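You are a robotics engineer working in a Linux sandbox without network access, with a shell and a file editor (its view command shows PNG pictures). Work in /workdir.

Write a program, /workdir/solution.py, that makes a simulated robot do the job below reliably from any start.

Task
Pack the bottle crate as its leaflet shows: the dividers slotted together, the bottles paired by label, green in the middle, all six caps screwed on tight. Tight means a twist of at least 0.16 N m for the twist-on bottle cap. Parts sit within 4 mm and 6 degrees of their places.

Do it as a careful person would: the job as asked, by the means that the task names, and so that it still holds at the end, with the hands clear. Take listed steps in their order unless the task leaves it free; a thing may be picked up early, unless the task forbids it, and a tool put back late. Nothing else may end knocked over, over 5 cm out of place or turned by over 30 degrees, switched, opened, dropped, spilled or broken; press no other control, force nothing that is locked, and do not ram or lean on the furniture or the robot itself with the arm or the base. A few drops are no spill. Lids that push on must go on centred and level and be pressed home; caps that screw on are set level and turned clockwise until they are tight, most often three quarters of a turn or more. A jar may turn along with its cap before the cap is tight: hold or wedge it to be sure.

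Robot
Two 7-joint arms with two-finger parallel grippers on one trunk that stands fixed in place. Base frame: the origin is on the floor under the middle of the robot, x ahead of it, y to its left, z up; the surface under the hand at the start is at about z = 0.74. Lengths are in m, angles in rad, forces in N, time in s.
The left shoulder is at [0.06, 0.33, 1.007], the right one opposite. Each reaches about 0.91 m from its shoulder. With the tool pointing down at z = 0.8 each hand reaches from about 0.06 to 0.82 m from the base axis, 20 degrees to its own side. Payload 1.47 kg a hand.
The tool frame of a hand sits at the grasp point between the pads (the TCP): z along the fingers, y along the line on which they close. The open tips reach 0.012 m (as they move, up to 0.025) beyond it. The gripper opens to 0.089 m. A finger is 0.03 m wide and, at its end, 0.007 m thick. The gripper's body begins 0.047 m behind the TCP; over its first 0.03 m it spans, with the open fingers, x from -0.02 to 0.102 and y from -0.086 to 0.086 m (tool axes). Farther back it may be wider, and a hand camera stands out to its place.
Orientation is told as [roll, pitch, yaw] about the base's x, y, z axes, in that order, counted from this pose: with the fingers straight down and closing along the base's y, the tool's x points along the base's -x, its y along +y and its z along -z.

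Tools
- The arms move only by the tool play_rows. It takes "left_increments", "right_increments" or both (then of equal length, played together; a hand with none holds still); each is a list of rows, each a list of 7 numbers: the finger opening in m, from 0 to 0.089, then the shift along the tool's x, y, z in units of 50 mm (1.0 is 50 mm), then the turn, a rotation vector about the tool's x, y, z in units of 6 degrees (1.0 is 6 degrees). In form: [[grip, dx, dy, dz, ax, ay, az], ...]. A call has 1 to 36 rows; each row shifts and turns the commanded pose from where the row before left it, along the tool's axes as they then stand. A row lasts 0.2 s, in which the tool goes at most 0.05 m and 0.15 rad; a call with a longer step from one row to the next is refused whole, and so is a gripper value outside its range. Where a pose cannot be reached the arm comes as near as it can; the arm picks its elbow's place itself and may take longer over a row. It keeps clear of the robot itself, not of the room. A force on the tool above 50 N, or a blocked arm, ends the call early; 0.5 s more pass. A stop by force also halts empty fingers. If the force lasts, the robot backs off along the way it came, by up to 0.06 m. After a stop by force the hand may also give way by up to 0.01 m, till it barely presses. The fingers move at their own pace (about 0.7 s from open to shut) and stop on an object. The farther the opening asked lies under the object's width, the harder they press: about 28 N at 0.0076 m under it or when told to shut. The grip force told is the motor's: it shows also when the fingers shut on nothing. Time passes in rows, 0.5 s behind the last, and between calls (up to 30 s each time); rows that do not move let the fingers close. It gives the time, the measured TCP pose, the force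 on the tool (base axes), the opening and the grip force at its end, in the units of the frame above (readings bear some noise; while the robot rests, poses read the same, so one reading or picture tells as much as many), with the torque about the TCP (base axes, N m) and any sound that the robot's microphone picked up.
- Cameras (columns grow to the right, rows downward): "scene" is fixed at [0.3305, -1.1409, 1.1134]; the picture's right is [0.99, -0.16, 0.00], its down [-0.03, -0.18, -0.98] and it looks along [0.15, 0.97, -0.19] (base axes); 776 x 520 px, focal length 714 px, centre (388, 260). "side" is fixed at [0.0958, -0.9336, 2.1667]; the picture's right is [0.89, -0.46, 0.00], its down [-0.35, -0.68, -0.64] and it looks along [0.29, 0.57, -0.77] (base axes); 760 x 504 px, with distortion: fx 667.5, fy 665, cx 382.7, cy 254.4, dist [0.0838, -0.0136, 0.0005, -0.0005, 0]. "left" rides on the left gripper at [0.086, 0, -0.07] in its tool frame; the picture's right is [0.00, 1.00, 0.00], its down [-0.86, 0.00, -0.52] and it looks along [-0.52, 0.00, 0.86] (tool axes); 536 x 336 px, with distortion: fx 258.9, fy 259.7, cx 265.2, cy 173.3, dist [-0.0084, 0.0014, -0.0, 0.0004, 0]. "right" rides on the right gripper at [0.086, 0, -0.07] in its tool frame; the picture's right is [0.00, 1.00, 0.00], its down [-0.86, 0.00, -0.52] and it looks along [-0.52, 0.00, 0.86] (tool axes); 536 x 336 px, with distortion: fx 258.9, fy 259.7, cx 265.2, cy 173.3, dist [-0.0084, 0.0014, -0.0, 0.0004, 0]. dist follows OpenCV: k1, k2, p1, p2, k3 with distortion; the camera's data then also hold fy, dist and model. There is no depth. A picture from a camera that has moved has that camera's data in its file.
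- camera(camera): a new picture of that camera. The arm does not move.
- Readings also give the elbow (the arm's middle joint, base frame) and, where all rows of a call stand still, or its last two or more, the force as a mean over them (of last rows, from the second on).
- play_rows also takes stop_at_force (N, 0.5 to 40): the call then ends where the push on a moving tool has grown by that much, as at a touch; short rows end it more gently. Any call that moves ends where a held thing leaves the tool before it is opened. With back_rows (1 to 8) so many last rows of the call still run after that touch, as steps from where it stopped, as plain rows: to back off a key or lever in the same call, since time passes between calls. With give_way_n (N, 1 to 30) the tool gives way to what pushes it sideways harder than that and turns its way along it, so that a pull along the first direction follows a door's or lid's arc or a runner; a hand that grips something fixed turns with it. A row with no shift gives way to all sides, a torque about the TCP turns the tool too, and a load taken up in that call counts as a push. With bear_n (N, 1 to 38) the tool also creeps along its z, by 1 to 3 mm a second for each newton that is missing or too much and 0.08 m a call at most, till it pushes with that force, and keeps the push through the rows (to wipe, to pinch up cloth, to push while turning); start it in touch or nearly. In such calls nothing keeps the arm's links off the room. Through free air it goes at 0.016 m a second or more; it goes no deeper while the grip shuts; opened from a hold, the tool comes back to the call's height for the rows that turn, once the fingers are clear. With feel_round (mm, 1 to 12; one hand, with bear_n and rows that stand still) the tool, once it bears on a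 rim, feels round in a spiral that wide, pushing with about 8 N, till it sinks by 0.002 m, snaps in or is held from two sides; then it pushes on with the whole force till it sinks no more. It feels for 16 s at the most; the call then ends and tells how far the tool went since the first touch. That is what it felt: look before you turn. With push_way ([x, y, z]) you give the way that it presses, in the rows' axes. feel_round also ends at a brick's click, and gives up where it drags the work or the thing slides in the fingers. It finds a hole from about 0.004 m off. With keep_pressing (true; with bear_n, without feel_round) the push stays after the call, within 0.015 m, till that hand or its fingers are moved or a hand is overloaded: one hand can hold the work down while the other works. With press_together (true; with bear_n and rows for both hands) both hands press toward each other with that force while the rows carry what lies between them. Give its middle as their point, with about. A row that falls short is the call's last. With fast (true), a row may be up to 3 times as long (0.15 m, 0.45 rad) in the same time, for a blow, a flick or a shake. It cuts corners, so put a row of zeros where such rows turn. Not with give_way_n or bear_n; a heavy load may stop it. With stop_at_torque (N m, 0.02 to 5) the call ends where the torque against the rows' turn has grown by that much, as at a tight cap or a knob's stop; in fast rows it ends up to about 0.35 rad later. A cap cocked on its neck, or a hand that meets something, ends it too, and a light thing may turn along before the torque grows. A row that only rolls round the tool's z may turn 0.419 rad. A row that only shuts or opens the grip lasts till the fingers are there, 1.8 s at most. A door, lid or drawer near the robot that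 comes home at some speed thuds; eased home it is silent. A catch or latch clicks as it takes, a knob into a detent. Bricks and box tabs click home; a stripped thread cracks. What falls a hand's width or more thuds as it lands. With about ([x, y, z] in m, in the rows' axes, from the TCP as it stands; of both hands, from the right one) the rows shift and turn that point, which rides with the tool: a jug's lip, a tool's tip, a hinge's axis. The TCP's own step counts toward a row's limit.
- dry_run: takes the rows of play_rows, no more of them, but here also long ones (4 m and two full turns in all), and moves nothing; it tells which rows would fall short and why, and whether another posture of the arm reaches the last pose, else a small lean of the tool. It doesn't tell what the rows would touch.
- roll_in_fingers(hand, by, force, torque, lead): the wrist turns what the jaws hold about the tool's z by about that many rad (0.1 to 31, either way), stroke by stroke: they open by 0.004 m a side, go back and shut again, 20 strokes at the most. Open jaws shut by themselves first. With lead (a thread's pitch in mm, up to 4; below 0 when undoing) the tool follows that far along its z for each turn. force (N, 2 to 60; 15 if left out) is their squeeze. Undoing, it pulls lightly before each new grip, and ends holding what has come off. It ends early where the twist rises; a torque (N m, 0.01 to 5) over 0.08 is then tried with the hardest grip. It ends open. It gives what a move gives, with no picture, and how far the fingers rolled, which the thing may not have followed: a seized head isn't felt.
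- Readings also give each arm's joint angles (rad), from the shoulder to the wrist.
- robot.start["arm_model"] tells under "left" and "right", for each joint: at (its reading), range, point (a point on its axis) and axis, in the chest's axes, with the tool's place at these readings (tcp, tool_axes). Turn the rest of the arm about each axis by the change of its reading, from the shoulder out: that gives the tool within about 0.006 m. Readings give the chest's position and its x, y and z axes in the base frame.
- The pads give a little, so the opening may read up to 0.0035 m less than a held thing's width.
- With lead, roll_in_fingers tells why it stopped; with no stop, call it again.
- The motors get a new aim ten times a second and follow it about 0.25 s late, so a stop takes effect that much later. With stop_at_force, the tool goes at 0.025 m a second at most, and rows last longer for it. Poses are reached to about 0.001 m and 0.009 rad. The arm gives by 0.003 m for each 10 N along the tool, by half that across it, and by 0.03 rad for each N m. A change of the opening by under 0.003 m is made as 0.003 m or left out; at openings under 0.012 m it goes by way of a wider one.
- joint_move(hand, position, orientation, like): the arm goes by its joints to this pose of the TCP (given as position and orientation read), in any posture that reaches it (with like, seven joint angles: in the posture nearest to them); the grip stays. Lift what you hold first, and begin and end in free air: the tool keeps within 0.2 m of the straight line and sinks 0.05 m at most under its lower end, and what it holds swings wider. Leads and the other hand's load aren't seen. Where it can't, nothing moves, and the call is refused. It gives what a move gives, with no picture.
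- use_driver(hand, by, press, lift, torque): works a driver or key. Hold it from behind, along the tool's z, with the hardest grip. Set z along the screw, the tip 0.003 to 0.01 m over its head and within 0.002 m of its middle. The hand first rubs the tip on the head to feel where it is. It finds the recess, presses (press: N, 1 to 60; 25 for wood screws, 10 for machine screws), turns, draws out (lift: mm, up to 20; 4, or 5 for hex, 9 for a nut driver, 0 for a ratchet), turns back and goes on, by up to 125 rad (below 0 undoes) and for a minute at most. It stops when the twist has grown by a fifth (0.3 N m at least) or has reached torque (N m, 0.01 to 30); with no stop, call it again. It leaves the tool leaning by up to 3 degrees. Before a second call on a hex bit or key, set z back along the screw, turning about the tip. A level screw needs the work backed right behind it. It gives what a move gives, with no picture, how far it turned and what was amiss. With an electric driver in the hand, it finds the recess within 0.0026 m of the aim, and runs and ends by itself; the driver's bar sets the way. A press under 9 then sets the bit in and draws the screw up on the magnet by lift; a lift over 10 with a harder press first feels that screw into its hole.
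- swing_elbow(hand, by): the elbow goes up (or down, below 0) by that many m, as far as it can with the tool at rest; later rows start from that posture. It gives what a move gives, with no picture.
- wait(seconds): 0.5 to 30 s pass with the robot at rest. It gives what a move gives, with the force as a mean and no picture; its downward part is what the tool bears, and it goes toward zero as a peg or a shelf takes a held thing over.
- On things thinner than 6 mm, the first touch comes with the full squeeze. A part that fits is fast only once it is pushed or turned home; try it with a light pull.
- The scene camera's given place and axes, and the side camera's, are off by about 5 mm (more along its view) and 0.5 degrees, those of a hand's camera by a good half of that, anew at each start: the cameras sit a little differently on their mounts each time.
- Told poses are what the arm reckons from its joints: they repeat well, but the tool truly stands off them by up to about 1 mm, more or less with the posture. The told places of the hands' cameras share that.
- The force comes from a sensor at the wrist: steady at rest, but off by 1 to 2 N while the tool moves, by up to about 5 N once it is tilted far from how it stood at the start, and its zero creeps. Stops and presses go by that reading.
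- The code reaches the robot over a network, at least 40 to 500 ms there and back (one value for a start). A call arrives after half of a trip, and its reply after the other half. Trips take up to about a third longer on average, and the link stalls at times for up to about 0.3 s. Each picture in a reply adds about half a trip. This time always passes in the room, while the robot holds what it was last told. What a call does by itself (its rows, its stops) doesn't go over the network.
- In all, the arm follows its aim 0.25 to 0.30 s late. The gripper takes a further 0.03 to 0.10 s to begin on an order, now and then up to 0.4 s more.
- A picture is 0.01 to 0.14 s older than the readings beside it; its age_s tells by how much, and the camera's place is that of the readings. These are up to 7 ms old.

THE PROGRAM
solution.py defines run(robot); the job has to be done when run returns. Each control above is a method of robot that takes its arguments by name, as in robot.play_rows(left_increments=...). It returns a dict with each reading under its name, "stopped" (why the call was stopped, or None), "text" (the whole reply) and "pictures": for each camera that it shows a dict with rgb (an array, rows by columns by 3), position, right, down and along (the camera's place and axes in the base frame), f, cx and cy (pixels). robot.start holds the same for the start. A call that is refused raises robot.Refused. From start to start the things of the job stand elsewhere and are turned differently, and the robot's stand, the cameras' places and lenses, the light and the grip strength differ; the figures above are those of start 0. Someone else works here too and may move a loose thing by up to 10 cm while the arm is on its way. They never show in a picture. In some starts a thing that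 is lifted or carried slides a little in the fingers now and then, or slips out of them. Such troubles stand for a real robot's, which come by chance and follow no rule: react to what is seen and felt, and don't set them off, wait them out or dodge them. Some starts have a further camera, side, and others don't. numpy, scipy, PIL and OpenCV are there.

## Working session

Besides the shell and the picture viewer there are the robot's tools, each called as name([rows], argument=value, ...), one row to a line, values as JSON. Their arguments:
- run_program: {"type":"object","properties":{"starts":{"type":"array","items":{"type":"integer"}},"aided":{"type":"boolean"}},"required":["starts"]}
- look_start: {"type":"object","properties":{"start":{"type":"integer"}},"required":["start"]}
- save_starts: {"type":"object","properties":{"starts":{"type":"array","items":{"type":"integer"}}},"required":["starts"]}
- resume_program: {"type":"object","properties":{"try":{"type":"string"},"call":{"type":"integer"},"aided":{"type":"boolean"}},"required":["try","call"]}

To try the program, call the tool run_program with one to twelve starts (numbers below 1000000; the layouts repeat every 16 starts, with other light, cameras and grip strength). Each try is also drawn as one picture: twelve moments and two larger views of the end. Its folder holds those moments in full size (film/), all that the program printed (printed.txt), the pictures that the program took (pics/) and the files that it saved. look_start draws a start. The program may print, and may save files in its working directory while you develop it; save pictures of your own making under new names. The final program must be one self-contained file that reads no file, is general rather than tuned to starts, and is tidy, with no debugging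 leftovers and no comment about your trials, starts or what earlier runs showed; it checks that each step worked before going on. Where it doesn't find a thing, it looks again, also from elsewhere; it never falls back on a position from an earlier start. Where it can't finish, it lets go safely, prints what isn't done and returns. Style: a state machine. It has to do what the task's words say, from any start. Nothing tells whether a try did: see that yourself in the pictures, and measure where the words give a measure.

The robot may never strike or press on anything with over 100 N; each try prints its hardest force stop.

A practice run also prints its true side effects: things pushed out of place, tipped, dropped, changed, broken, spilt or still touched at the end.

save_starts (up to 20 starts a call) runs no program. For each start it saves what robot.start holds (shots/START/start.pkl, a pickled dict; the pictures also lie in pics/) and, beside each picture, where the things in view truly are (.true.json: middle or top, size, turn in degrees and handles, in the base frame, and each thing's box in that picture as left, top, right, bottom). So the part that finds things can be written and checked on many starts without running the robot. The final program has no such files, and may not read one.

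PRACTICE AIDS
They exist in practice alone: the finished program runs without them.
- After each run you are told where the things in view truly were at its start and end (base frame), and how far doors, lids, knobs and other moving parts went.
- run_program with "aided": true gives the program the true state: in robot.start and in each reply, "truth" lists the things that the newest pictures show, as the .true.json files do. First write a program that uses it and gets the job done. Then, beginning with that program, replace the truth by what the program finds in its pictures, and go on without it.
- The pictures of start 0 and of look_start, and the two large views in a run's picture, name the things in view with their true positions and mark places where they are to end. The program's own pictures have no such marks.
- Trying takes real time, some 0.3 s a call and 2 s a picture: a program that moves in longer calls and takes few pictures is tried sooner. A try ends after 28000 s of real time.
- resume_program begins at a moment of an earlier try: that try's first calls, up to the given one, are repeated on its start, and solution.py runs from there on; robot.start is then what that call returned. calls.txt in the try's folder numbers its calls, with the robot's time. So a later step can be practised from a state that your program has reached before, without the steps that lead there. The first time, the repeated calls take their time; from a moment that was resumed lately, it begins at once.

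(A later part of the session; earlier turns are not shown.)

```bash
cd /workdir && cat p_job.py | head -560
```

```text
# ------------------------------------------------------------------ grips

def hold_at(height, pad, pitch):
    """The hold in which a point of the pads (x and z in the tool) lies on the thing's axis at this height."""
    x, _, z = [0, 0, height] - tool_axes(0, pitch) @ [pad[0], 0, pad[1]]
    return np.array([x, z, pitch])


CRATE_GRIP_Z = RIM - 0.005
DIVIDER_HOLDS = {"long divider": np.array([0, DIVIDER_H + 0.002, 0]),
                 "short divider": np.array([0.028, DIVIDER_H + 0.002, 0])}
CAP_HOLDS = [hold_at(height, (x, 0.023), pitch) for height, x, pitch in
             [(0.004, 0, 0), (0.009, 0, 0), (0.005, 0.003, -0.2), (0.0055, 0.006, -0.38),
              (0.009, -0.003, -0.2), (0.009, -0.002, -0.38), (0.0065, -0.01, 0.6)]]
NECK_HOLDS = [hold_at(NECK_H + 0.001 + 0.003 * np.tan(pitch) ** 2 + 0.01 / np.cos(pitch), (0, 0.014), pitch)
              for pitch in np.radians(np.arange(20, 61, 5))]
WIDTHS = {"crate": WALL, "cap": 2 * CAP_R, "shoulder": 0.047,
          **dict.fromkeys(DIVIDERS, DIVIDER_T), **dict.fromkeys(LABELS.values(), 2 * NECK_R)}
NUDGES = np.array([(0, 0), (0, 0), (1, 0), (-1, 0), (0, 1), (0, -1)])


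def grip_pose(xy, base, yaw, hold):
    """The pose with that hold on a thing that stands at xy, on the height base."""
    return np.array([*(xy[:2] + hold[0] * heading(yaw)), base + hold[1], yaw, hold[2]])


def best_grip(arm, thing, hold, solids):
    """The roomiest pose with that hold on a cap or bottle from which it can be lifted, or None."""
    if thing.kind != "cap":
        yaws, lift = arm.easy_yaw(thing.xy) + np.linspace(-0.6, 0.6, 5), 0.17
    elif thing.on_edge():
        yaws, lift = arm.yaws(thing.xy, np.arctan2(-thing.tilt[0], thing.tilt[1]), np.pi), 0.04
    else:
        yaws, lift = np.linspace(*arm.yaw_range(thing.xy), 48), 0.04
    poses = [grip_pose(thing.xy, thing.base, yaw, hold) for yaw in yaws]
    solids = [solid for solid in solids if gaps(np.append(thing.xy, 0), [solid]) < 0.2]
    rates = [arm.rate(pose, WIDTHS[thing.kind] + 0.014, solids) if arm.spare(raised(pose, lift)) > 0.003 else -1
             for pose in poses]
    return poses[int(np.argmax(rates))] if max(rates) > 0 else None


def best_hold(arm, stations, solids):
    """The first hold that serves for a cap or bottle at all these stations of its way, or None."""
    for hold in CAP_HOLDS if stations[0].kind == "cap" else NECK_HOLDS:
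        if all(best_grip(arm, thing, hold, solids) is not None for thing in stations):
            return hold
    return None


def has(arm, kind):
    """Whether the fingers press on something as wide as this kind of thing."""
    width = WIDTHS[kind]
    return abs(arm.reading("grip_width") - width) < 0.0014 + 0.07 * width and arm.reading("grasp_force") > 5


def still_has(arm, kind):
    if not has(arm, kind):
        raise Trouble(f"the {name_of(kind)} has left the fingers")


def grasp(arm, kind):
    width = arm.jaws(0)
    if not has(arm, kind):
        arm.jaws(min(max(width, WIDTHS[kind]) + 0.014, OPEN))
        raise Trouble(f"the fingers closed to {width:.4f} m, which is no {name_of(kind)}")


def reach_down(arm, pose):
    """Bring the open fingers down around something."""
    arm.settle(raised(pose, 0.034))
    if arm.blocked(pose, 5):
        raise Trouble("the fingers met something on their way down")


def lift(arm, kind, hold):
    """Raise a gripped thing gently, and make sure that it has come along."""
    arm.load, arm.hold = kind, hold
    arm.move(raised(arm.pose, 0.015), step=0.003)
    still_has(arm, kind)


def let_go(arm, kind):
    """Open the fingers a little and draw them up off the thing."""
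    arm.jaws(WIDTHS[kind] + 0.013)
    arm.load = None
    arm.adopt()
    arm.move(raised(arm.pose, 0.04), step=0.02)


def draw_back(arm):
    """Withdraw a hand that points level."""
    arm.move(backed(arm.pose, 0.1), step=0.015)


# ------------------------------------------------------------------ the job

# The points of the table that are looked at from above: a first round, and a second if something is missing.
SURVEYS = [[(0.55, 0.36), (0.8, 0.33), (0.62, 0.1), (0.52, -0.02), (0.74, -0.12), (0.56, -0.28)],
           [(0.42, 0.15), (0.5, 0.5), (0.84, 0.45), (0.8, 0.12),
            (0.62, -0.05), (0.76, -0.32), (0.44, -0.35), (0.44, -0.1)]]


class State(Enum):
    START = auto()
    SURVEY = auto()
    DECIDE = auto()
    SET_CRATE = auto()
    TAKE_DIVIDER = auto()
    PICK_DIVIDER_UP = auto()
    FIT_DIVIDER = auto()
    TAKE_BOTTLE = auto()
    PLACE_BOTTLE = auto()
    TAKE_CAP = auto()
    TURN_CAP_OVER = auto()
    START_CAP = auto()
    TIGHTEN_CAP = auto()
    INSPECT = auto()
    PUT_DOWN = auto()
    RECOVER = auto()
    DONE = auto()
    GIVE_UP = auto()


class Job:
    """The state machine.  Each state is the method of its name and returns the next state."""

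    def __init__(self, robot):
        self.robot = robot
        self.left, self.right = Arm(robot, "left"), Arm(robot, "right")
        self.arms = (self.left, self.right)
        self.eyes = Eyes(robot)
        self.world = World()
        self.troubles = Counter()

    def run(self):
        state = State.START
        while state not in (State.DONE, State.GIVE_UP):
            try:
                state = getattr(self, state.name.lower())()
            except (Trouble, self.robot.Refused, np.linalg.LinAlgError) as trouble:
                print(f"{state.name}: {trouble}")
                state = State.RECOVER
            if state in (State.RECOVER, State.TURN_CAP_OVER):
                self.troubles[self.world.progress()] += 1
                state = state if self.setbacks() < 10 else State.GIVE_UP
        self.finish(state is State.DONE)

    def setbacks(self):
        """How often the present step of the job has gone wrong."""
        return self.troubles[self.world.progress()]

    # -------------------------------------------------------------- looking

    def other(self, arm):
        return self.right if arm is self.left else self.left

    def carrier(self):
        return next((arm for arm in self.arms if arm.load), None)

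    def use(self, arm, to_carry=False):
        """Clear the other hand away, ease this one's posture (more readily before it takes a load), and return it."""
        self.other(arm).park()
        if arm.strained(0.5 if to_carry else 1.3) and not arm.has_bottle():
            arm.park()
        return arm

    def look_down(self, arm, xy, z, turn=0.0):
        """A picture down on xy, with the tool at height z."""
        yaw = arm.easy_yaw(xy) + turn
        arm.opening = arm.opening if arm.load else OPEN
        arm.travel([*(xy[:2] + 0.07 * heading(yaw)), z, yaw, arm.lean(CAMERA_TILT)])
        return self.eyes.view(arm)

    def home_in(self, arm, hover, see):
        """Go to the pose that hover() gives and look from there, until the thing stays where it is."""
        for _ in range(4):
            pose = hover()
            arm.travel(pose)
            see(self.eyes.view(arm))
            if dist(pose, hover()) < 0.012:
                return
        raise Trouble("the thing does not stay in one place")

    def see_crate(self, *views):
        self.world.crate = fit_crate(views, self.world).require(0.62, "crate")

    def see_rack(self, *views):
        fits = [fit_rack(views, replace(self.world, racked=self.world.racked[gone:])) for gone in (0, 1)]
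        self.world.rack = max(fits, key=lambda one: min(one.support, 0.65)).require(0.55, "rack")

    def see_thing(self, view, thing, spread):
        thing.xy = fit_thing([view], self.world, thing, spread).require(0.35, name_of(thing.kind))

    def see_top(self, views, cell):
        """Where the mouth or the cap of the bottle in a cell is."""
        return fit_top(views, self.world, cell, self.world.stage[cell]).require(0.38, f"bottle's top in cell {cell}")

    def see_hold(self, arm):
        """Show a carried thing's side to the other hand's camera, to see how it sits in the fingers."""
        other = self.other(self.use(arm))
        arm.travel(grip_pose(np.array([0.52, 0]), 0.936, np.pi * arm.side, arm.hold))
        still_has(arm, arm.load)
        other.opening = OPEN
        other.move([0.52, 0.17 * other.side, 1.015, np.pi / 2 * other.side, 1.35])
        view = self.eyes.view(other)
        other.park()
        fits = [fit_hold(view, arm.frame(), arm.load, arm.hold + [0, 0, slant]) for slant in (0, -0.2, 0.2, -0.4, 0.4)]
        arm.hold = max(fits, key=lambda one: one.support).require(0.48, f"{name_of(arm.load)} in the fingers")

    def calibrate(self, survey):
        """Learn how each hand camera sits on its mount, from pictures of the crate all round."""
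        for arm in self.arms[::-1]:
            if arm.name in self.eyes.mounts:
                continue
            crate = find_crate(survey[self.left] + survey[self.right], World(), 0.3)
            if crate is None:
                return
            views = [self.look_down(self.use(arm), crate, 0.97, turn) for turn in (-1.0, 1.0)]
            for turn in (0.4, np.pi / 2, np.pi, 1.5 * np.pi)[::-arm.side]:
                arm.move([*crate[:2], TRAVEL_Z, arm.bearing(crate) + arm.side * turn, 0])
                views.append(self.eyes.view(arm))
            self.eyes.mounts[arm.name] = fit_mount(views + survey[arm], crate)

    def take_stock(self, views):
        """Find everything in the views.  Return what is missing; unless more than caps is, update the world."""
        old = self.world
        world = replace(old, crate=None, rack=None, dropped=None, loose=[], stage=dict(old.stage))
        world.crate = find_crate(views, world, 0.62)
        if world.crate is None or len(self.eyes.mounts) < len(self.arms):
            return {"crate"}
        yaw = old.crate[2] if old.progress() else 0
        world.crate[2] = yaw + wrap(world.crate[2] - yaw, np.pi)
        rack = find_rack(views, world, np.arange(4) * np.pi / 2 if old.rack is None else old.rack[2:])
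        world.rack = old.rack if rack is None else rack
        if world.rack is None:
            return {"rack"}
        if old.rack is not None and world.fitted < len(SEATS) and not self.carrier():
            world.dropped = find_dropped(views, world)
            world.racked = list(RACK_SLOTS)[world.fitted + (world.dropped is not None):]
        for cell in world.cells(Stage.CAPPED):
            bare, capped = (fit_top(views, world, cell, stage).support for stage in (Stage.BOTTLE, Stage.CAPPED))
            if capped < 0.3 and bare > capped + 0.3:
                world.stage[cell] = Stage.BOTTLE
        wanted = Counter(kind for cell in CELLS for kind in world.needs(cell)) - Counter(a.load for a in self.arms)
        for kind in sorted(wanted, key=lambda k: k == "cap"):
            world.loose += find_loose(views, world, kind, wanted[kind])
        missing, cell = wanted - Counter(thing.kind for thing in world.loose), world.next_cell()
        for kind in world.needs(cell)[:1]:
            if missing[kind] and fit_top(views, world, cell, world.stage[cell] + 1).support > 0.4:
                world.stage[cell] = Stage(world.stage[cell] + 1)
                missing[kind] -= 1
        while missing["cap"] and (fallen := find_fallen(views, world)):
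            world.loose += fallen
            missing["cap"] -= 1
        if set(+missing) <= {"cap"}:
            if world.extent is None:
                world.extent = cv2.convexHull(np.float32([solid[:2] for solid in world.solids()]))[:, 0]
            self.world = world
        return set(+missing)

    # -------------------------------------------------------------- finding out what to do

    def start(self):
        for arm in self.arms:
            arm.swing(arm.rest, REST_POSTURE)
        return State.SURVEY

    def survey(self):
        """Look the table over from above, and from more places if something is missing."""
        survey = {arm: [] for arm in self.arms}
        for stations in SURVEYS:
            for x, y in stations:
                arm = self.use(self.left if y > 0 else self.right)
                survey[arm].append(self.look_down(arm, np.array([x, y]), 1.1))
            self.calibrate(survey)
            missing = self.take_stock(survey[self.left] + survey[self.right])
            if not missing:
                return State.DECIDE
        if missing == {"cap"}:
            print("A cap is out of sight; it will be looked for again when it is needed.")
            return State.DECIDE
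        raise Trouble(f"not found: {', '.join(map(name_of, missing))}")

    def decide(self):
        world = self.world
        if self.left.load in DIVIDERS or self.right.load in DIVIDERS and self.setbacks() % 2:
            return State.FIT_DIVIDER
        if self.carrier():
            return State.PUT_DOWN
        if world.dropped is not None:
            return State.PICK_DIVIDER_UP
        if max(world.stage.values()) == Stage.EMPTY and self.crate_spare(world.crate) < 0:
            return State.SET_CRATE
        if world.fitted < len(SEATS):
            return State.TAKE_DIVIDER
        if world.cells(Stage.EMPTY):
            return State.TAKE_BOTTLE
        if world.cells(Stage.CAPPED) and not world.loose:
            return State.TIGHTEN_CAP
        return State.TAKE_CAP if world.cells(Stage.BOTTLE) else State.INSPECT

    # -------------------------------------------------------------- loose things

    def take(self, arm, thing, *onward):
        """Pick a loose cap or bottle up, with a hold that also serves at its onward stations."""
        solids = self.world.solids(but=thing)

        def grip():
            arm.hold = best_hold(arm, [thing, *onward], solids)
            if arm.hold is None:
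                raise Trouble(f"the {arm.name} hand cannot get at the {name_of(thing.kind)}")
            return best_grip(arm, thing, arm.hold, solids)

        self.use(arm, to_carry=True).opening = 0.07
        self.home_in(arm, lambda: raised(grip(), 0.16 if thing.kind == "cap" else 0.07),
                     lambda view: self.see_thing(view, thing, 0.014))
        arm.opening = 0.054
        if thing.kind == "cap":
            pose = grip()
            arm.move(raised(pose, 0.16), raised(pose, 0.04), step=0.03)
            self.see_thing(self.eyes.view(arm), thing, 0.006)
        reach_down(arm, grip_pose(thing.xy, thing.base, arm.pose[3], arm.hold))
        grasp(arm, thing.kind)
        self.world.loose.remove(thing)
        lift(arm, thing.kind, arm.hold)

    def free_spot(self, arm, solids):
        """The arm's load at a roomy place where it can be stood, and where the hand that packs it can take it."""
        kind, extent = arm.load, self.world.extent
        packer, easy = (self.right, CAP_HOLDS[0]) if kind == "cap" else (self.left, NECK_HOLDS[-2])
        spots = lattice(*(np.arange(low, high, 0.01) for low, high in zip(extent.min(0), extent.max(0))))
        spots = spots[[cv2.pointPolygonTest(extent, tuple(spot), False) > 0
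                       and all(dist(spot, a.shoulder) < 0.68 and a.side * spot[1] > -0.17 for a in (arm, packer))
                       for spot in spots]]
        room = gaps(np.c_[spots, np.zeros(len(spots))], solids)
        for index in np.argsort(0.04 * np.linalg.norm(spots - arm.pose[:2], axis=1) - np.minimum(room, 0.06))[:200]:
            thing = Thing(kind, spots[index])
            if room[index] > BOTTLE_R + 0.005 and all(best_grip(a, thing, h, solids) is not None
                                                      for a, h in ((arm, arm.hold), (packer, easy))):
                return thing
        raise Trouble("there is no free place on the table")

    def stand(self, arm, thing):
        """Stand the carried cap or bottle on the table, as that thing."""
        pose = best_grip(arm, thing, arm.hold, self.world.solids())
        arm.travel(raised(pose, 0.17), step=0.03)
        if not arm.blocked(raised(pose, -0.008), 4) or arm.pose[2] > pose[2] + 0.02:
            raise Trouble(f"the {name_of(thing.kind)} has not come down on the table")
        self.world.loose.append(thing)
        let_go(arm, thing.kind)

    def shift(self, thing, keep_free=()):
        """Move a loose thing to a free place, with the hand that gets at it best.  A cap on its edge is tipped over."""
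        solids = self.world.solids(but=thing)
        options = [(arm, best_hold(arm, [thing], solids)) for arm in self.arms[::-1 if thing.kind == "cap" else 1]]
        arm, hold = min(options, key=lambda option: np.inf if option[1] is None else abs(option[1][2]))
        if hold is None:
            raise Trouble(f"no hand can get at the {name_of(thing.kind)}")
        self.take(arm, thing)
        if thing.on_edge():
            arm.hold = CAP_HOLDS[-1]
        self.stand(arm, self.free_spot(arm, solids + list(keep_free)))

    def put_down(self):
        """Return what a hand still carries to the table, or to the rack."""
        for arm in self.arms:
            if arm.load in DIVIDERS and arm is self.right:
                world, slot = self.world, list(RACK_SLOTS)[self.world.fitted]
                self.stand_divider(lambda: world.slot(slot), self.see_rack)
                world.racked.insert(0, slot)
            elif arm.load:
                self.stand(self.use(arm), self.free_spot(arm, self.world.solids()))
        return State.DECIDE

    # -------------------------------------------------------------- the crate

    def crate_spare(self, crate):
        """Above 0 where a crate has a long side toward each hand and all its caps can be turned."""
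        spares = [arm.spare([*self.world.middle(cell, crate), 0.94, 0, 0])
                  for cell in CELLS for arm in self.arms if arm is self.right or cell[1] < 0]
        return min(*spares, 0.05 * (0.45 - abs(crate[2])), crate[0] - 0.42)

    def in_the_way(self, goal):
        """The caps too near the crate's goal, and the bottles too near its way there."""
        way = [block(place, CRATE_HALF, RIM) for place in np.linspace(goal, self.world.crate, 6)[:-1]]
        return [thing for thing in self.world.loose
                if (gaps(np.append(thing.xy, 0), way[:1]) < 0.058 if thing.kind == "cap"
                    else gaps(np.append(thing.xy, 0), way) < 0.043)]

    def crate_goal(self):
        """The workable place for the crate that disturbs least and keeps it on the table."""
        world = self.world
        front = world.extent[:, 0].min() - CAP_R

        def cost(crate):
            points = placed(crate, CRATE_FLOOR)
            if self.crate_spare(crate) < 0.005 or gaps(points, world.rack_solids()).min() < 0.012:
                return np.inf
            overhang = max(front - points[:, 0].min(), 0)
            return len(self.in_the_way(crate)) + 60 * overhang + 2 * dist(crate, world.crate) + abs(crate[2])

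        goal = min(lattice(np.arange(0.45, 0.6, 0.01), np.arange(-0.12, 0.121, 0.015), [-0.3, -0.15, 0, 0.15, 0.3]),
                   key=cost)
        if cost(goal) == np.inf:
            raise Trouble("there is no workable place for the crate")
        return goal

    def crate_grip(self, goal, others):
        """The best hand, and its pose in the crate's frame, for carrying the crate to the goal by a wall."""
        crate, (half_x, half_y) = self.world.crate, CRATE_HALF - WALL / 2
        walls = [((0, sign * half_y), 0, 0) for sign in (-1, 1)]
        walls += [((sign * half_x, y), np.pi / 2, 0.5) for sign in (-1, 1) for y in (-0.028, 0.028)]
        options = []
        for arm in self.arms:
            for point, direction, penalty in walls:
                ends = [placed(place, point) for place in (crate, goal)]
                for yaw in np.array(arm.yaws(ends[0], crate[2] + direction, np.pi)) - crate[2]:
                    low, high = arm.yaw_range(ends[1])
                    for pitch in (0, -0.35, 0.35) if low < goal[2] + yaw < high else ():
                        poses = [np.array([*xy, CRATE_GRIP_Z, place[2] + yaw, pitch])
                                 for xy, place in zip(ends, (crate, goal))]
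                        rate = min(arm.rate(pose, 0.04, others) for pose in poses)
                        spare = min(arm.spare(raised(pose, 0.1)) for pose in poses)
                        options.append((rate + min(spare, 0.02) - penalty - 0.2 * abs(pitch), arm, (point, yaw, pitch)))
        rate, arm, grip = max(options, key=lambda option: option[0])
        if rate < 0:
            raise Trouble("no hand can get at the crate")
        return arm, grip

    def set_crate(self):
        world = self.world
        goal = self.crate_goal()
        for thing in self.in_the_way(goal):
            self.shift(thing, [block(goal, CRATE_HALF + 0.025, RIM)])
        others = world.rack_solids() + [thing.solid() for thing in world.loose]
        arm, (point, yaw, pitch) = self.crate_grip(goal, others)

        def grip(crate, height=0.0):
            return np.array([*placed(crate, point), CRATE_GRIP_Z + height, crate[2] + yaw, pitch])

        self.use(arm, to_carry=True).opening = OPEN
        self.home_in(arm, lambda: grip(world.crate, 0.15), self.see_crate)
        arm.opening = 0.04
        reach_down(arm, grip(world.crate))
        grasp(arm, "crate")
        path = np.linspace(world.crate, goal, 9)
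        swept = np.vstack([placed(place, CRATE_FLOOR) for place in path])
        height = max([TABLE + CAP_H] + [s[-1] for s in others if gaps(swept, [s]).min() < 0.012]) - TABLE + 0.014
        arm.move(grip(world.crate, 0.015), step=0.003)
        still_has(arm, "crate")
        arm.move(*(grip(place, height) for place in path), grip(goal, 0.03), step=0.02)
        still_has(arm, "crate")
        arm.move(grip(goal, -0.002), step=0.005, touch=6)
        world.crate = goal
        let_go(arm, "crate")
        self.see_crate(self.look_down(arm, goal, TRAVEL_Z))
        if self.crate_spare(world.crate) < 0:
            raise Trouble("the crate has not come to a workable place")
        return State.DECIDE

    # -------------------------------------------------------------- dividers

    def divider_grip(self, place, hold):
        arm, others = self.carrier() or self.right, [thing.solid() for thing in self.world.loose]
        return max((grip_pose(place, FLOOR, yaw, hold) for yaw in arm.yaws(place, place[2], np.pi)),
                   key=lambda pose: arm.rate(pose, 0.03, others))

    def grip_racked(self, slot, hold):
        arm, pose = self.right, self.divider_grip(self.world.slot(slot), hold)
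        arm.opening = 0.028
        arm.travel(raised(pose, 0.06))
        reach_down(arm, pose)
        grasp(arm, RACK_SLOTS[slot])

    def draw_rack_near(self, distance):
        """Slide the rack toward the right shoulder by its nearest divider."""
        world, arm = self.world, self.right
        before, way = world.rack, heading(world.rack[2])
        way *= -np.sign(way @ heading(arm.bearing(world.rack)))
        nearest = min(world.racked, key=lambda slot: dist(world.slot(slot), arm.shoulder))
        self.grip_racked(nearest, DIVIDER_HOLDS["long divider"])
        start = arm.pose.copy()
        arm.move(arm.at(start[:2] + distance * way), step=0.004, touch=12)
        world.rack = before + [*(arm.pose - start)[:2], 0]
        let_go(arm, "long divider")
        self.see_rack(self.look_down(arm, world.rack, TRAVEL_Z))
        if dist(before, world.rack) < 0.002:
            raise Trouble("the rack does not come within reach")

    def take_divider(self):
        world, arm = self.world, self.use(self.right, to_carry=True)
        slot = world.racked[0]
        hold = DIVIDER_HOLDS[RACK_SLOTS[slot]]
        self.see_rack(self.look_down(arm, world.rack, TRAVEL_Z))
        while (spare := arm.spare(raised(self.divider_grip(world.slot(slot), hold), 0.035))) < 0:
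            self.draw_rack_near(0.006 - spare)
        world.racked.remove(slot)
        self.grip_racked(slot, hold)
        lift(arm, RACK_SLOTS[slot], hold)
        arm.move(raised(arm.pose, 0.018), step=0.009)
        return State.FIT_DIVIDER

    def edge_grip(self, arms):
        """The hand, pose and opening for a pinch across the dropped divider: the best, or after setbacks the next."""
        place, half = self.world.dropped, DIVIDERS[self.world.next_divider()] / 2 - 0.008
        solids = [solid for solid in self.world.solids() if gaps(place[:3], [solid]) < 0.2]
        opening, sag = max(DIVIDER_H * abs(np.sin(place[5])) + 0.01, 0.02), DIVIDER_H / 2 * abs(np.cos(place[5]))
        options = []
        for arm, along, lean, sign in product(arms, np.linspace(-half, half, 9), (0, -0.35, 0.35), (1, -1)):
            tips, pitch = toppled(place, [along, 0, DIVIDER_H / 2]) - [0, 0, sag], sign * place[4] + lean
            for yaw in arm.yaws(tips, place[3] + np.pi * (sign < 0)):
                pose = np.array([*(tips - tip_reach(opening) * tool_axes(yaw, pitch)[:, 2]), yaw, pitch])
                room, spare = gaps(hand_points(raised(pose, 0.003), opening), solids).min(), arm.spare(pose) - 0.004
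                rate = min(room + 0.002, spare, 0.006) - 0.02 * abs(along) - 0.008 * abs(lean)
                if rate > -0.015:
                    options.append((rate, arm, pose, min(opening + 2 * max(-spare, 0), OPEN)))
        if not options:
            raise Trouble("no hand can get at the dropped divider")
        return sorted(options, key=lambda option: -option[0])[max(self.setbacks() - 2, 0) % len(options)][1:]

    def pick_divider_up(self):
        """Pinch a dropped divider's long edges.  One that leans steeply stands up between the fingers."""
        world, kind = self.world, self.world.next_divider()
        arm = self.use(self.edge_grip(self.arms)[0], to_carry=True)
        views = [self.look_down(arm, world.dropped, TRAVEL_Z, turn) for turn in (-1.0, 1.0)]
        views.append(self.look_down(arm, world.dropped[:2] - [0.09, 0], TRAVEL_Z))
        world.dropped = fit_dropped(views, world, world.dropped).require(0.35, "dropped divider")
        _, pose, arm.opening = self.edge_grip([arm])
        arm.travel(raised(pose, 0.08))
        arm.settle(arm.in_reach(raised(pose, 0.07)))
        arm.land(pose, 4)
        if arm.pose[2] > pose[2] + 0.004 + DIVIDER_H / 2 * np.cos(world.dropped[5]) ** 4:
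            raise Trouble("the fingers met something on their way down")
        arm.move(raised(arm.pose, 0.002))
        width, place, world.dropped = arm.jaws(0), world.dropped, None
        if has(arm, kind) and np.cos(place[5]) > 0:
            arm.jaws(0.012)
            arm.move(arm.at(z=pose[2] + 0.038), step=0.01)
            grasp(arm, kind)
            lift(arm, kind, np.array([(place[:3] - pose[:3]) @ arm.aim[1][:, 0], DIVIDER_H + 0.002, pose[4]]))
        elif width > DIVIDER_H / 2:
            self.pass_divider(arm, kind, place)
        else:
            raise Trouble("the fingers did not get the dropped divider")
        return State.FIT_DIVIDER

    def pass_divider(self, giver, kind, place):
        """Bring a divider, pinched by its edges at this place, level into the other hand, top edge first."""
        taker, (tool, axes), origin = self.other(giver), giver.frame(), giver.pose.copy()
        middle = (place[:3] - tool) @ axes * [1, 0, 1]
        handles = middle + (toppled(place, lattice([-0.038, 0.038], [0], [DIVIDER_H + 0.002])) - place[:3]) @ axes
        along = handles[1] - handles[0]
        meeting = np.array([0.52, 0.06 * giver.side, 1.02, np.pi / 2 * taker.side, np.pi / 2])
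        turn = giver.yaws(meeting, np.pi * (handles[0, 1] * taker.side < 0))[0], np.arctan(along[2] / along[0])
        middle, *handles = np.vstack([middle, handles]) @ tool_axes(*turn).T
        handle = min(handles, key=lambda point: abs(abs(point[0]) - 0.08))
        offer = np.array([*(meeting[:3] - handle), *turn])
        giver.move(raised(giver.pose, 0.015), step=0.003)
```

```bash
cd /workdir && sed -n 560,870p p_job.py
```

```text
        giver.move(raised(giver.pose, 0.015), step=0.003)
        giver.travel(offer + [0, 0.05 * giver.side, 0, 0, 0])
        taker.face_inward()
        taker.opening = 0.036
        taker.settle(meeting)
        taker.roll(np.pi / 2 * giver.side, 0.3)
        if giver.blocked(offer, 5) or taker.jaws(0) < DIVIDER_T / 2:
            draw_back(taker)
            taker.park()
            giver.travel(raised(origin, 0.08))
            giver.land(origin, 4)
            raise Trouble("the other hand did not get the divider")
        taker.load, taker.hold = kind, np.array([(middle - handle) @ taker.aim[1][:, 0], DIVIDER_H + 0.002, 0])
        giver.jaws(OPEN)
        giver.move(raised(giver.pose, 0.06), step=0.015)
        giver.park()
        still_has(taker, kind)
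        taker.park()

    def stand_divider(self, place, see):
        """Lower the carried divider into the grooves at place(), and let go once it stands on their floor."""
        arm = self.carrier()
        for nudge in NUDGES:
            self.see_hold(arm)
            self.home_in(arm, lambda: backed(raised(self.divider_grip(place(), arm.hold), 0.16), -0.035), see)
            pose = self.divider_grip(place(), arm.hold)
            pose[:2] = placed([*pose[:2], pose[3]], 0.0015 * nudge)
            if arm.spare(raised(pose, 0.035)) < 0:
                raise Trouble("the divider's grooves are out of reach")
            arm.move(raised(pose, 0.16))
            arm.settle(raised(pose, 0.078))
            off = arm.land(pose, 7)
            still_has(arm, arm.load)
            if off < 0.008:
                let_go(arm, arm.load)
                return
            arm.move(raised(pose, 0.08), step=0.01)
        raise Trouble("the divider does not go into its grooves")

    def divider_seated(self):
        """Press on the next seat with shut fingers: is a divider's top edge there, at its proper height?"""
        arm, world = self.use(self.right), self.world
        pose = self.divider_grip(world.seat(world.fitted), (0.028 if world.fitted else 0, DIVIDER_H + 0.024, 0))
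        arm.opening = 0.002
        (arm.move if dist(arm.pose, pose) < 0.01 else arm.travel)(raised(pose, 0.02))
        arm.jaws(0.002)
        seated = bool(arm.land(pose, 5, step=0.004) < 0.0035)
        arm.opening = 0.016
        arm.move(raised(pose, 0.03))
        return seated

    def fit_divider(self):
        world = self.world
        self.stand_divider(lambda: world.seat(world.fitted), self.see_crate)
        if not self.divider_seated():
            raise Trouble("the divider is not felt in its grooves")
        world.fitted += 1
        return State.DECIDE

    # -------------------------------------------------------------- bottles

    def take_bottle(self):
        world = self.world
        cell = world.next_cell()
        bottle = world.nearest(LABELS[cell[0]], self.left.shoulder)[0]
        self.take(self.left, bottle, Thing(bottle.kind, world.middle(cell), FLOOR))
        return State.PLACE_BOTTLE

    def place_bottle(self):
        world, arm = self.world, self.left
        cell = world.next_cell()

        def grip():
            pose = best_grip(arm, Thing(arm.load, world.middle(cell), FLOOR), arm.hold, world.solids())
            if pose is None:
                raise Trouble(f"the left hand cannot get at cell {cell}")
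            return pose

        # A hand that leans far hides the crate, except from over its near end.
        back = (cell[0] + 1) * CELL if arm.hold[2] > 0.7 else 0
        for nudge in NUDGES:
            self.home_in(arm, lambda: backed(raised(grip(), 0.165), back), self.see_crate)
            still_has(arm, arm.load)
            pose = grip_pose(placed([*world.middle(cell), arm.pose[3]], 0.003 * nudge), FLOOR, arm.pose[3], arm.hold)
            arm.settle(raised(pose, 0.16))
            arm.move(raised(pose, 0.1), step=0.015)
            if arm.land(pose, 6) < 0.025:
                break
            arm.move(raised(pose, 0.1), step=0.015)
            self.see_hold(arm)
        else:
            raise Trouble("the bottle does not go into its cell")
        return self.leave_in_cell(arm, cell, Stage.BOTTLE)

    def leave_in_cell(self, arm, cell, stage):
        """Let go of the bottle or the cap, and see that it sits where it should."""
        kind = arm.load
        let_go(arm, kind)
        arm.opening = OPEN
        arm.move(raised(arm.pose, 0.055))
        fit_top([self.eyes.view(arm)], self.world, cell, stage).require(0.38, f"{name_of(kind)} in cell {cell}")
        self.world.stage[cell] = stage
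        return State.DECIDE

    # -------------------------------------------------------------- caps

    def take_cap(self):
        """Take a cap that the right hand can grip squarely; if there is none, move one to a free place."""
        world, arm = self.world, self.right
        caps = np.roll(world.nearest("cap", world.crate), -(self.setbacks() // 2))
        for hold in CAP_HOLDS[:2]:
            for cap in caps:
                if cap.flat() and best_grip(arm, cap, hold, world.solids(but=cap)) is not None:
                    self.take(arm, cap)
                    return State.START_CAP
        for cap in caps:
            if any(best_hold(a, [cap], world.solids(but=cap)) is not None for a in self.arms):
                self.shift(cap)
                return State.DECIDE
        raise Trouble("no cap lies where a hand can get at it")

    def turn_cap_over(self):
        """Pass the cap to the other hand, which takes it from the opposite side with crossed fingers."""
        giver = self.carrier()
        taker = self.other(giver)

        def facing(arm):
            return backed([0.52, 0.12 * giver.side, 1.02, np.pi / 2 * arm.side, np.pi / 2], arm.hold[1] - CAP_H / 2)

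        giver.face_inward()
        taker.face_inward()
        taker.opening, taker.hold = 0.056, CAP_HOLDS[0]
        taker.settle(facing(taker))
        taker.roll(np.pi / 2 * giver.side, 0.3)
        giver.settle(backed(facing(giver), 0.03))
        if giver.blocked(facing(giver), 6):
            raise Trouble("the cap met the other hand's fingers")
        grasp(taker, "cap")
        giver.load, taker.load = None, "cap"
        giver.jaws(0.056)
        draw_back(giver)
        still_has(taker, "cap")
        taker.park()
        return State.START_CAP

    def start_cap(self):
        """Set the cap level on a neck and run it down its thread."""
        world, arm = self.world, self.use(self.carrier())
        cell = world.next_cell()
        over = np.array([*world.middle(cell), 0.995, arm.easy_yaw(world.middle(cell)) + EASY_ROLL, 0])
        for nudge in NUDGES:
            arm.travel(over)
            still_has(arm, "cap")
            view = self.eyes.view(arm)
            held = fit_hold(view, arm.frame(), "cap", CAP_HOLDS[0])
            arm.hold = held.values if held.support > 0.5 else CAP_HOLDS[0]
            if np.any(np.abs(arm.hold - CAP_HOLDS[0]) > (0.003, 0.008, 0.1)):
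                raise Trouble("the cap has slid in the fingers")
            mouth = placed([*self.see_top([view], cell), over[3]], 0.002 * nudge)
            pose = grip_pose(mouth, CAP_BASE, over[3], (0, arm.hold[1], 0))
            arm.settle(raised(pose, 0.026))
            if arm.land(pose, 4, step=0.003) < 0.0075:
                break
            arm.move(raised(arm.pose, 0.03), step=0.01)
            if upturned(view, arm.hold):
                return State.TURN_CAP_OVER
        else:
            if self.setbacks() % 2:
                return State.TURN_CAP_OVER
            raise Trouble("the cap does not go over the neck")
        self.see_level(arm, view)
        arm.roll(2 * EASY_ROLL, 0.3, bear_n=5, stop_at_torque=0.25)
        return self.leave_in_cell(arm, cell, Stage.CAPPED)

    def tighten_cap(self):
        """One hand holds a bottle by its shoulder from the side, the other turns its cap from above."""
        world = self.world
        cell = max(world.cells(Stage.CAPPED), key=lambda c: c[1])
        holder, turner = self.arms[::cell[1]]
        if turner.sideways() or turner.strained():
            turner.park()
        if not holder.sideways() or holder.strained():
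            holder.face_inward()
        outward = world.crate[2] + cell[1] * np.pi / 2
        away = outward + turner.side * 2 * np.pi
        last, first = np.clip([away - 0.65, away + 0.65], *turner.yaw_range(world.middle(cell)))
        turner.opening = OPEN
        turner.travel([*world.middle(cell), 0.995, first, 0])
        top = self.see_top([self.eyes.view(turner)], cell)

        def beside(xy, distance):
            return grip_pose(xy, FLOOR, outward, (distance, NECK_H - 0.0015, np.pi / 2))

        holder.opening = 0.054
        outside = beside(top, 0.11)
        holder.move(raised(outside, max(holder.pose[2] - outside[2], 0)), outside)
        holder.settle(beside(top, 0.065))
        if holder.blocked(beside(top, 0.014), 10):
            raise Trouble("the holding fingers met something")
        grasp(holder, "shoulder")
        holder.move(beside(world.middle(cell), 0.014))
        grip = grip_pose(self.see_top([self.eyes.view(turner)], cell), CAP_BASE + 0.0015, first, CAP_HOLDS[0])
        turner.opening = 0.05
        reach_down(turner, grip)
        for _ in range(10):
            grasp(turner, "cap")
            if (twist := self.stroke(turner, first - last)) >= TIGHT_TWIST:
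                break
            turner.jaws(0.05)
            turner.adopt()
            turner.move(grip)
        else:
            raise Trouble("the cap does not get tight")
        world.stage[cell] = Stage.TIGHT
        print(f"A {LABELS[cell[0]]} bottle's cap is tight, at {twist:.2f} N m.")
        let_go(turner, "cap")
        holder.jaws(0.054)
        draw_back(holder)
        return State.DECIDE

    @staticmethod
    def stroke(arm, angle):
        """Turn the gripped cap until it resists, then creep on; return the twist measured at rest."""
        slack = arm.twist()
        arm.roll(angle - 0.2, 0.05, stop_at_torque=TIGHT_TWIST + 0.06)
        for _ in range(5):
            arm.roll(0.04, 0.02)
            twist = arm.twist() - slack
            if twist >= TIGHT_TWIST:
                break
        return twist

    # -------------------------------------------------------------- ending

    def centre(self, cell, top):
        """Lift a capped bottle a little and stand it in the middle of its cell."""
        world, arm = self.world, self.right
        grip = grip_pose(top, CAP_BASE, arm.yaws(top, world.crate[2] + np.pi / 4, np.pi / 2)[0], CAP_HOLDS[0])
        arm.opening = 0.052
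        arm.travel(raised(grip, 0.04))
        reach_down(arm, grip)
        grasp(arm, "cap")
        arm.move(raised(grip, 0.006), step=0.004)
        arm.settle(arm.at(world.middle(cell)))
        arm.move(arm.at(z=grip[2] - 0.002), step=0.003, touch=5)
        let_go(arm, "cap")

    def inspect(self):
        """Measure each capped bottle against its cell, and put right those that are off."""
        world, arm = self.world, self.right
        arm.park()
        for limit in (0.0022, 0.003, 0.003, 0.003):
            views = [self.look_down(self.use(arm), placed(world.crate, [0.07 * end, 0]), 1.0, 0.5 * end)
                     for end in (-1, 1)]
            self.see_crate(*views)
            tops = {cell: self.see_top(views, cell) for cell in CELLS}
            astray = [cell for cell in CELLS if dist(tops[cell], world.middle(cell)) > limit]
            if not astray:
                return State.DONE
            for cell in astray:
                self.centre(cell, tops[cell])
        raise Trouble("a bottle does not stay in the middle of its cell")

    def clear_hands(self):
        """Let go of all that is not being carried, and take both hands up and away."""
        for arm in sorted(self.arms, key=lambda a: a.pose[4]):
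            if arm.load and not has(arm, arm.load):
                arm.load = None
            if has(arm, "crate"):
                arm.move(arm.at(z=CRATE_GRIP_Z - 0.002), step=0.005, touch=6)
            if arm.opening == 0 and not arm.load:
                arm.jaws(min(arm.reading("grip_width") + 0.012, OPEN))
            if arm.sideways():
                draw_back(arm)
            arm.park()

    def recover(self):
        world = self.world
        self.clear_hands()
        if len(world.racked) + world.fitted + (self.right.load in DIVIDERS) < len(SEATS):
            world.fitted += self.divider_seated()
            world.racked = list(RACK_SLOTS)[world.fitted:]
        return State.SURVEY

    def finish(self, done):
        for step in (self.clear_hands, self.put_down, self.clear_hands):
            try:
                step()
            except (Trouble, self.robot.Refused) as trouble:
                print(f"While clearing the hands: {trouble}")
        if done:
            print("The crate is packed and all six caps are tight.")
            return
        stages = self.world.stage.values()
        print(f"Not done: {len(SEATS) - self.world.fitted} dividers to fit, "
              f"{sum(s < Stage.BOTTLE for s in stages)} bottles to place, "
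              f"{sum(s < Stage.TIGHT for s in stages)} caps to screw tight, and the last check.")


def run(robot):
    Job(robot).run()
```

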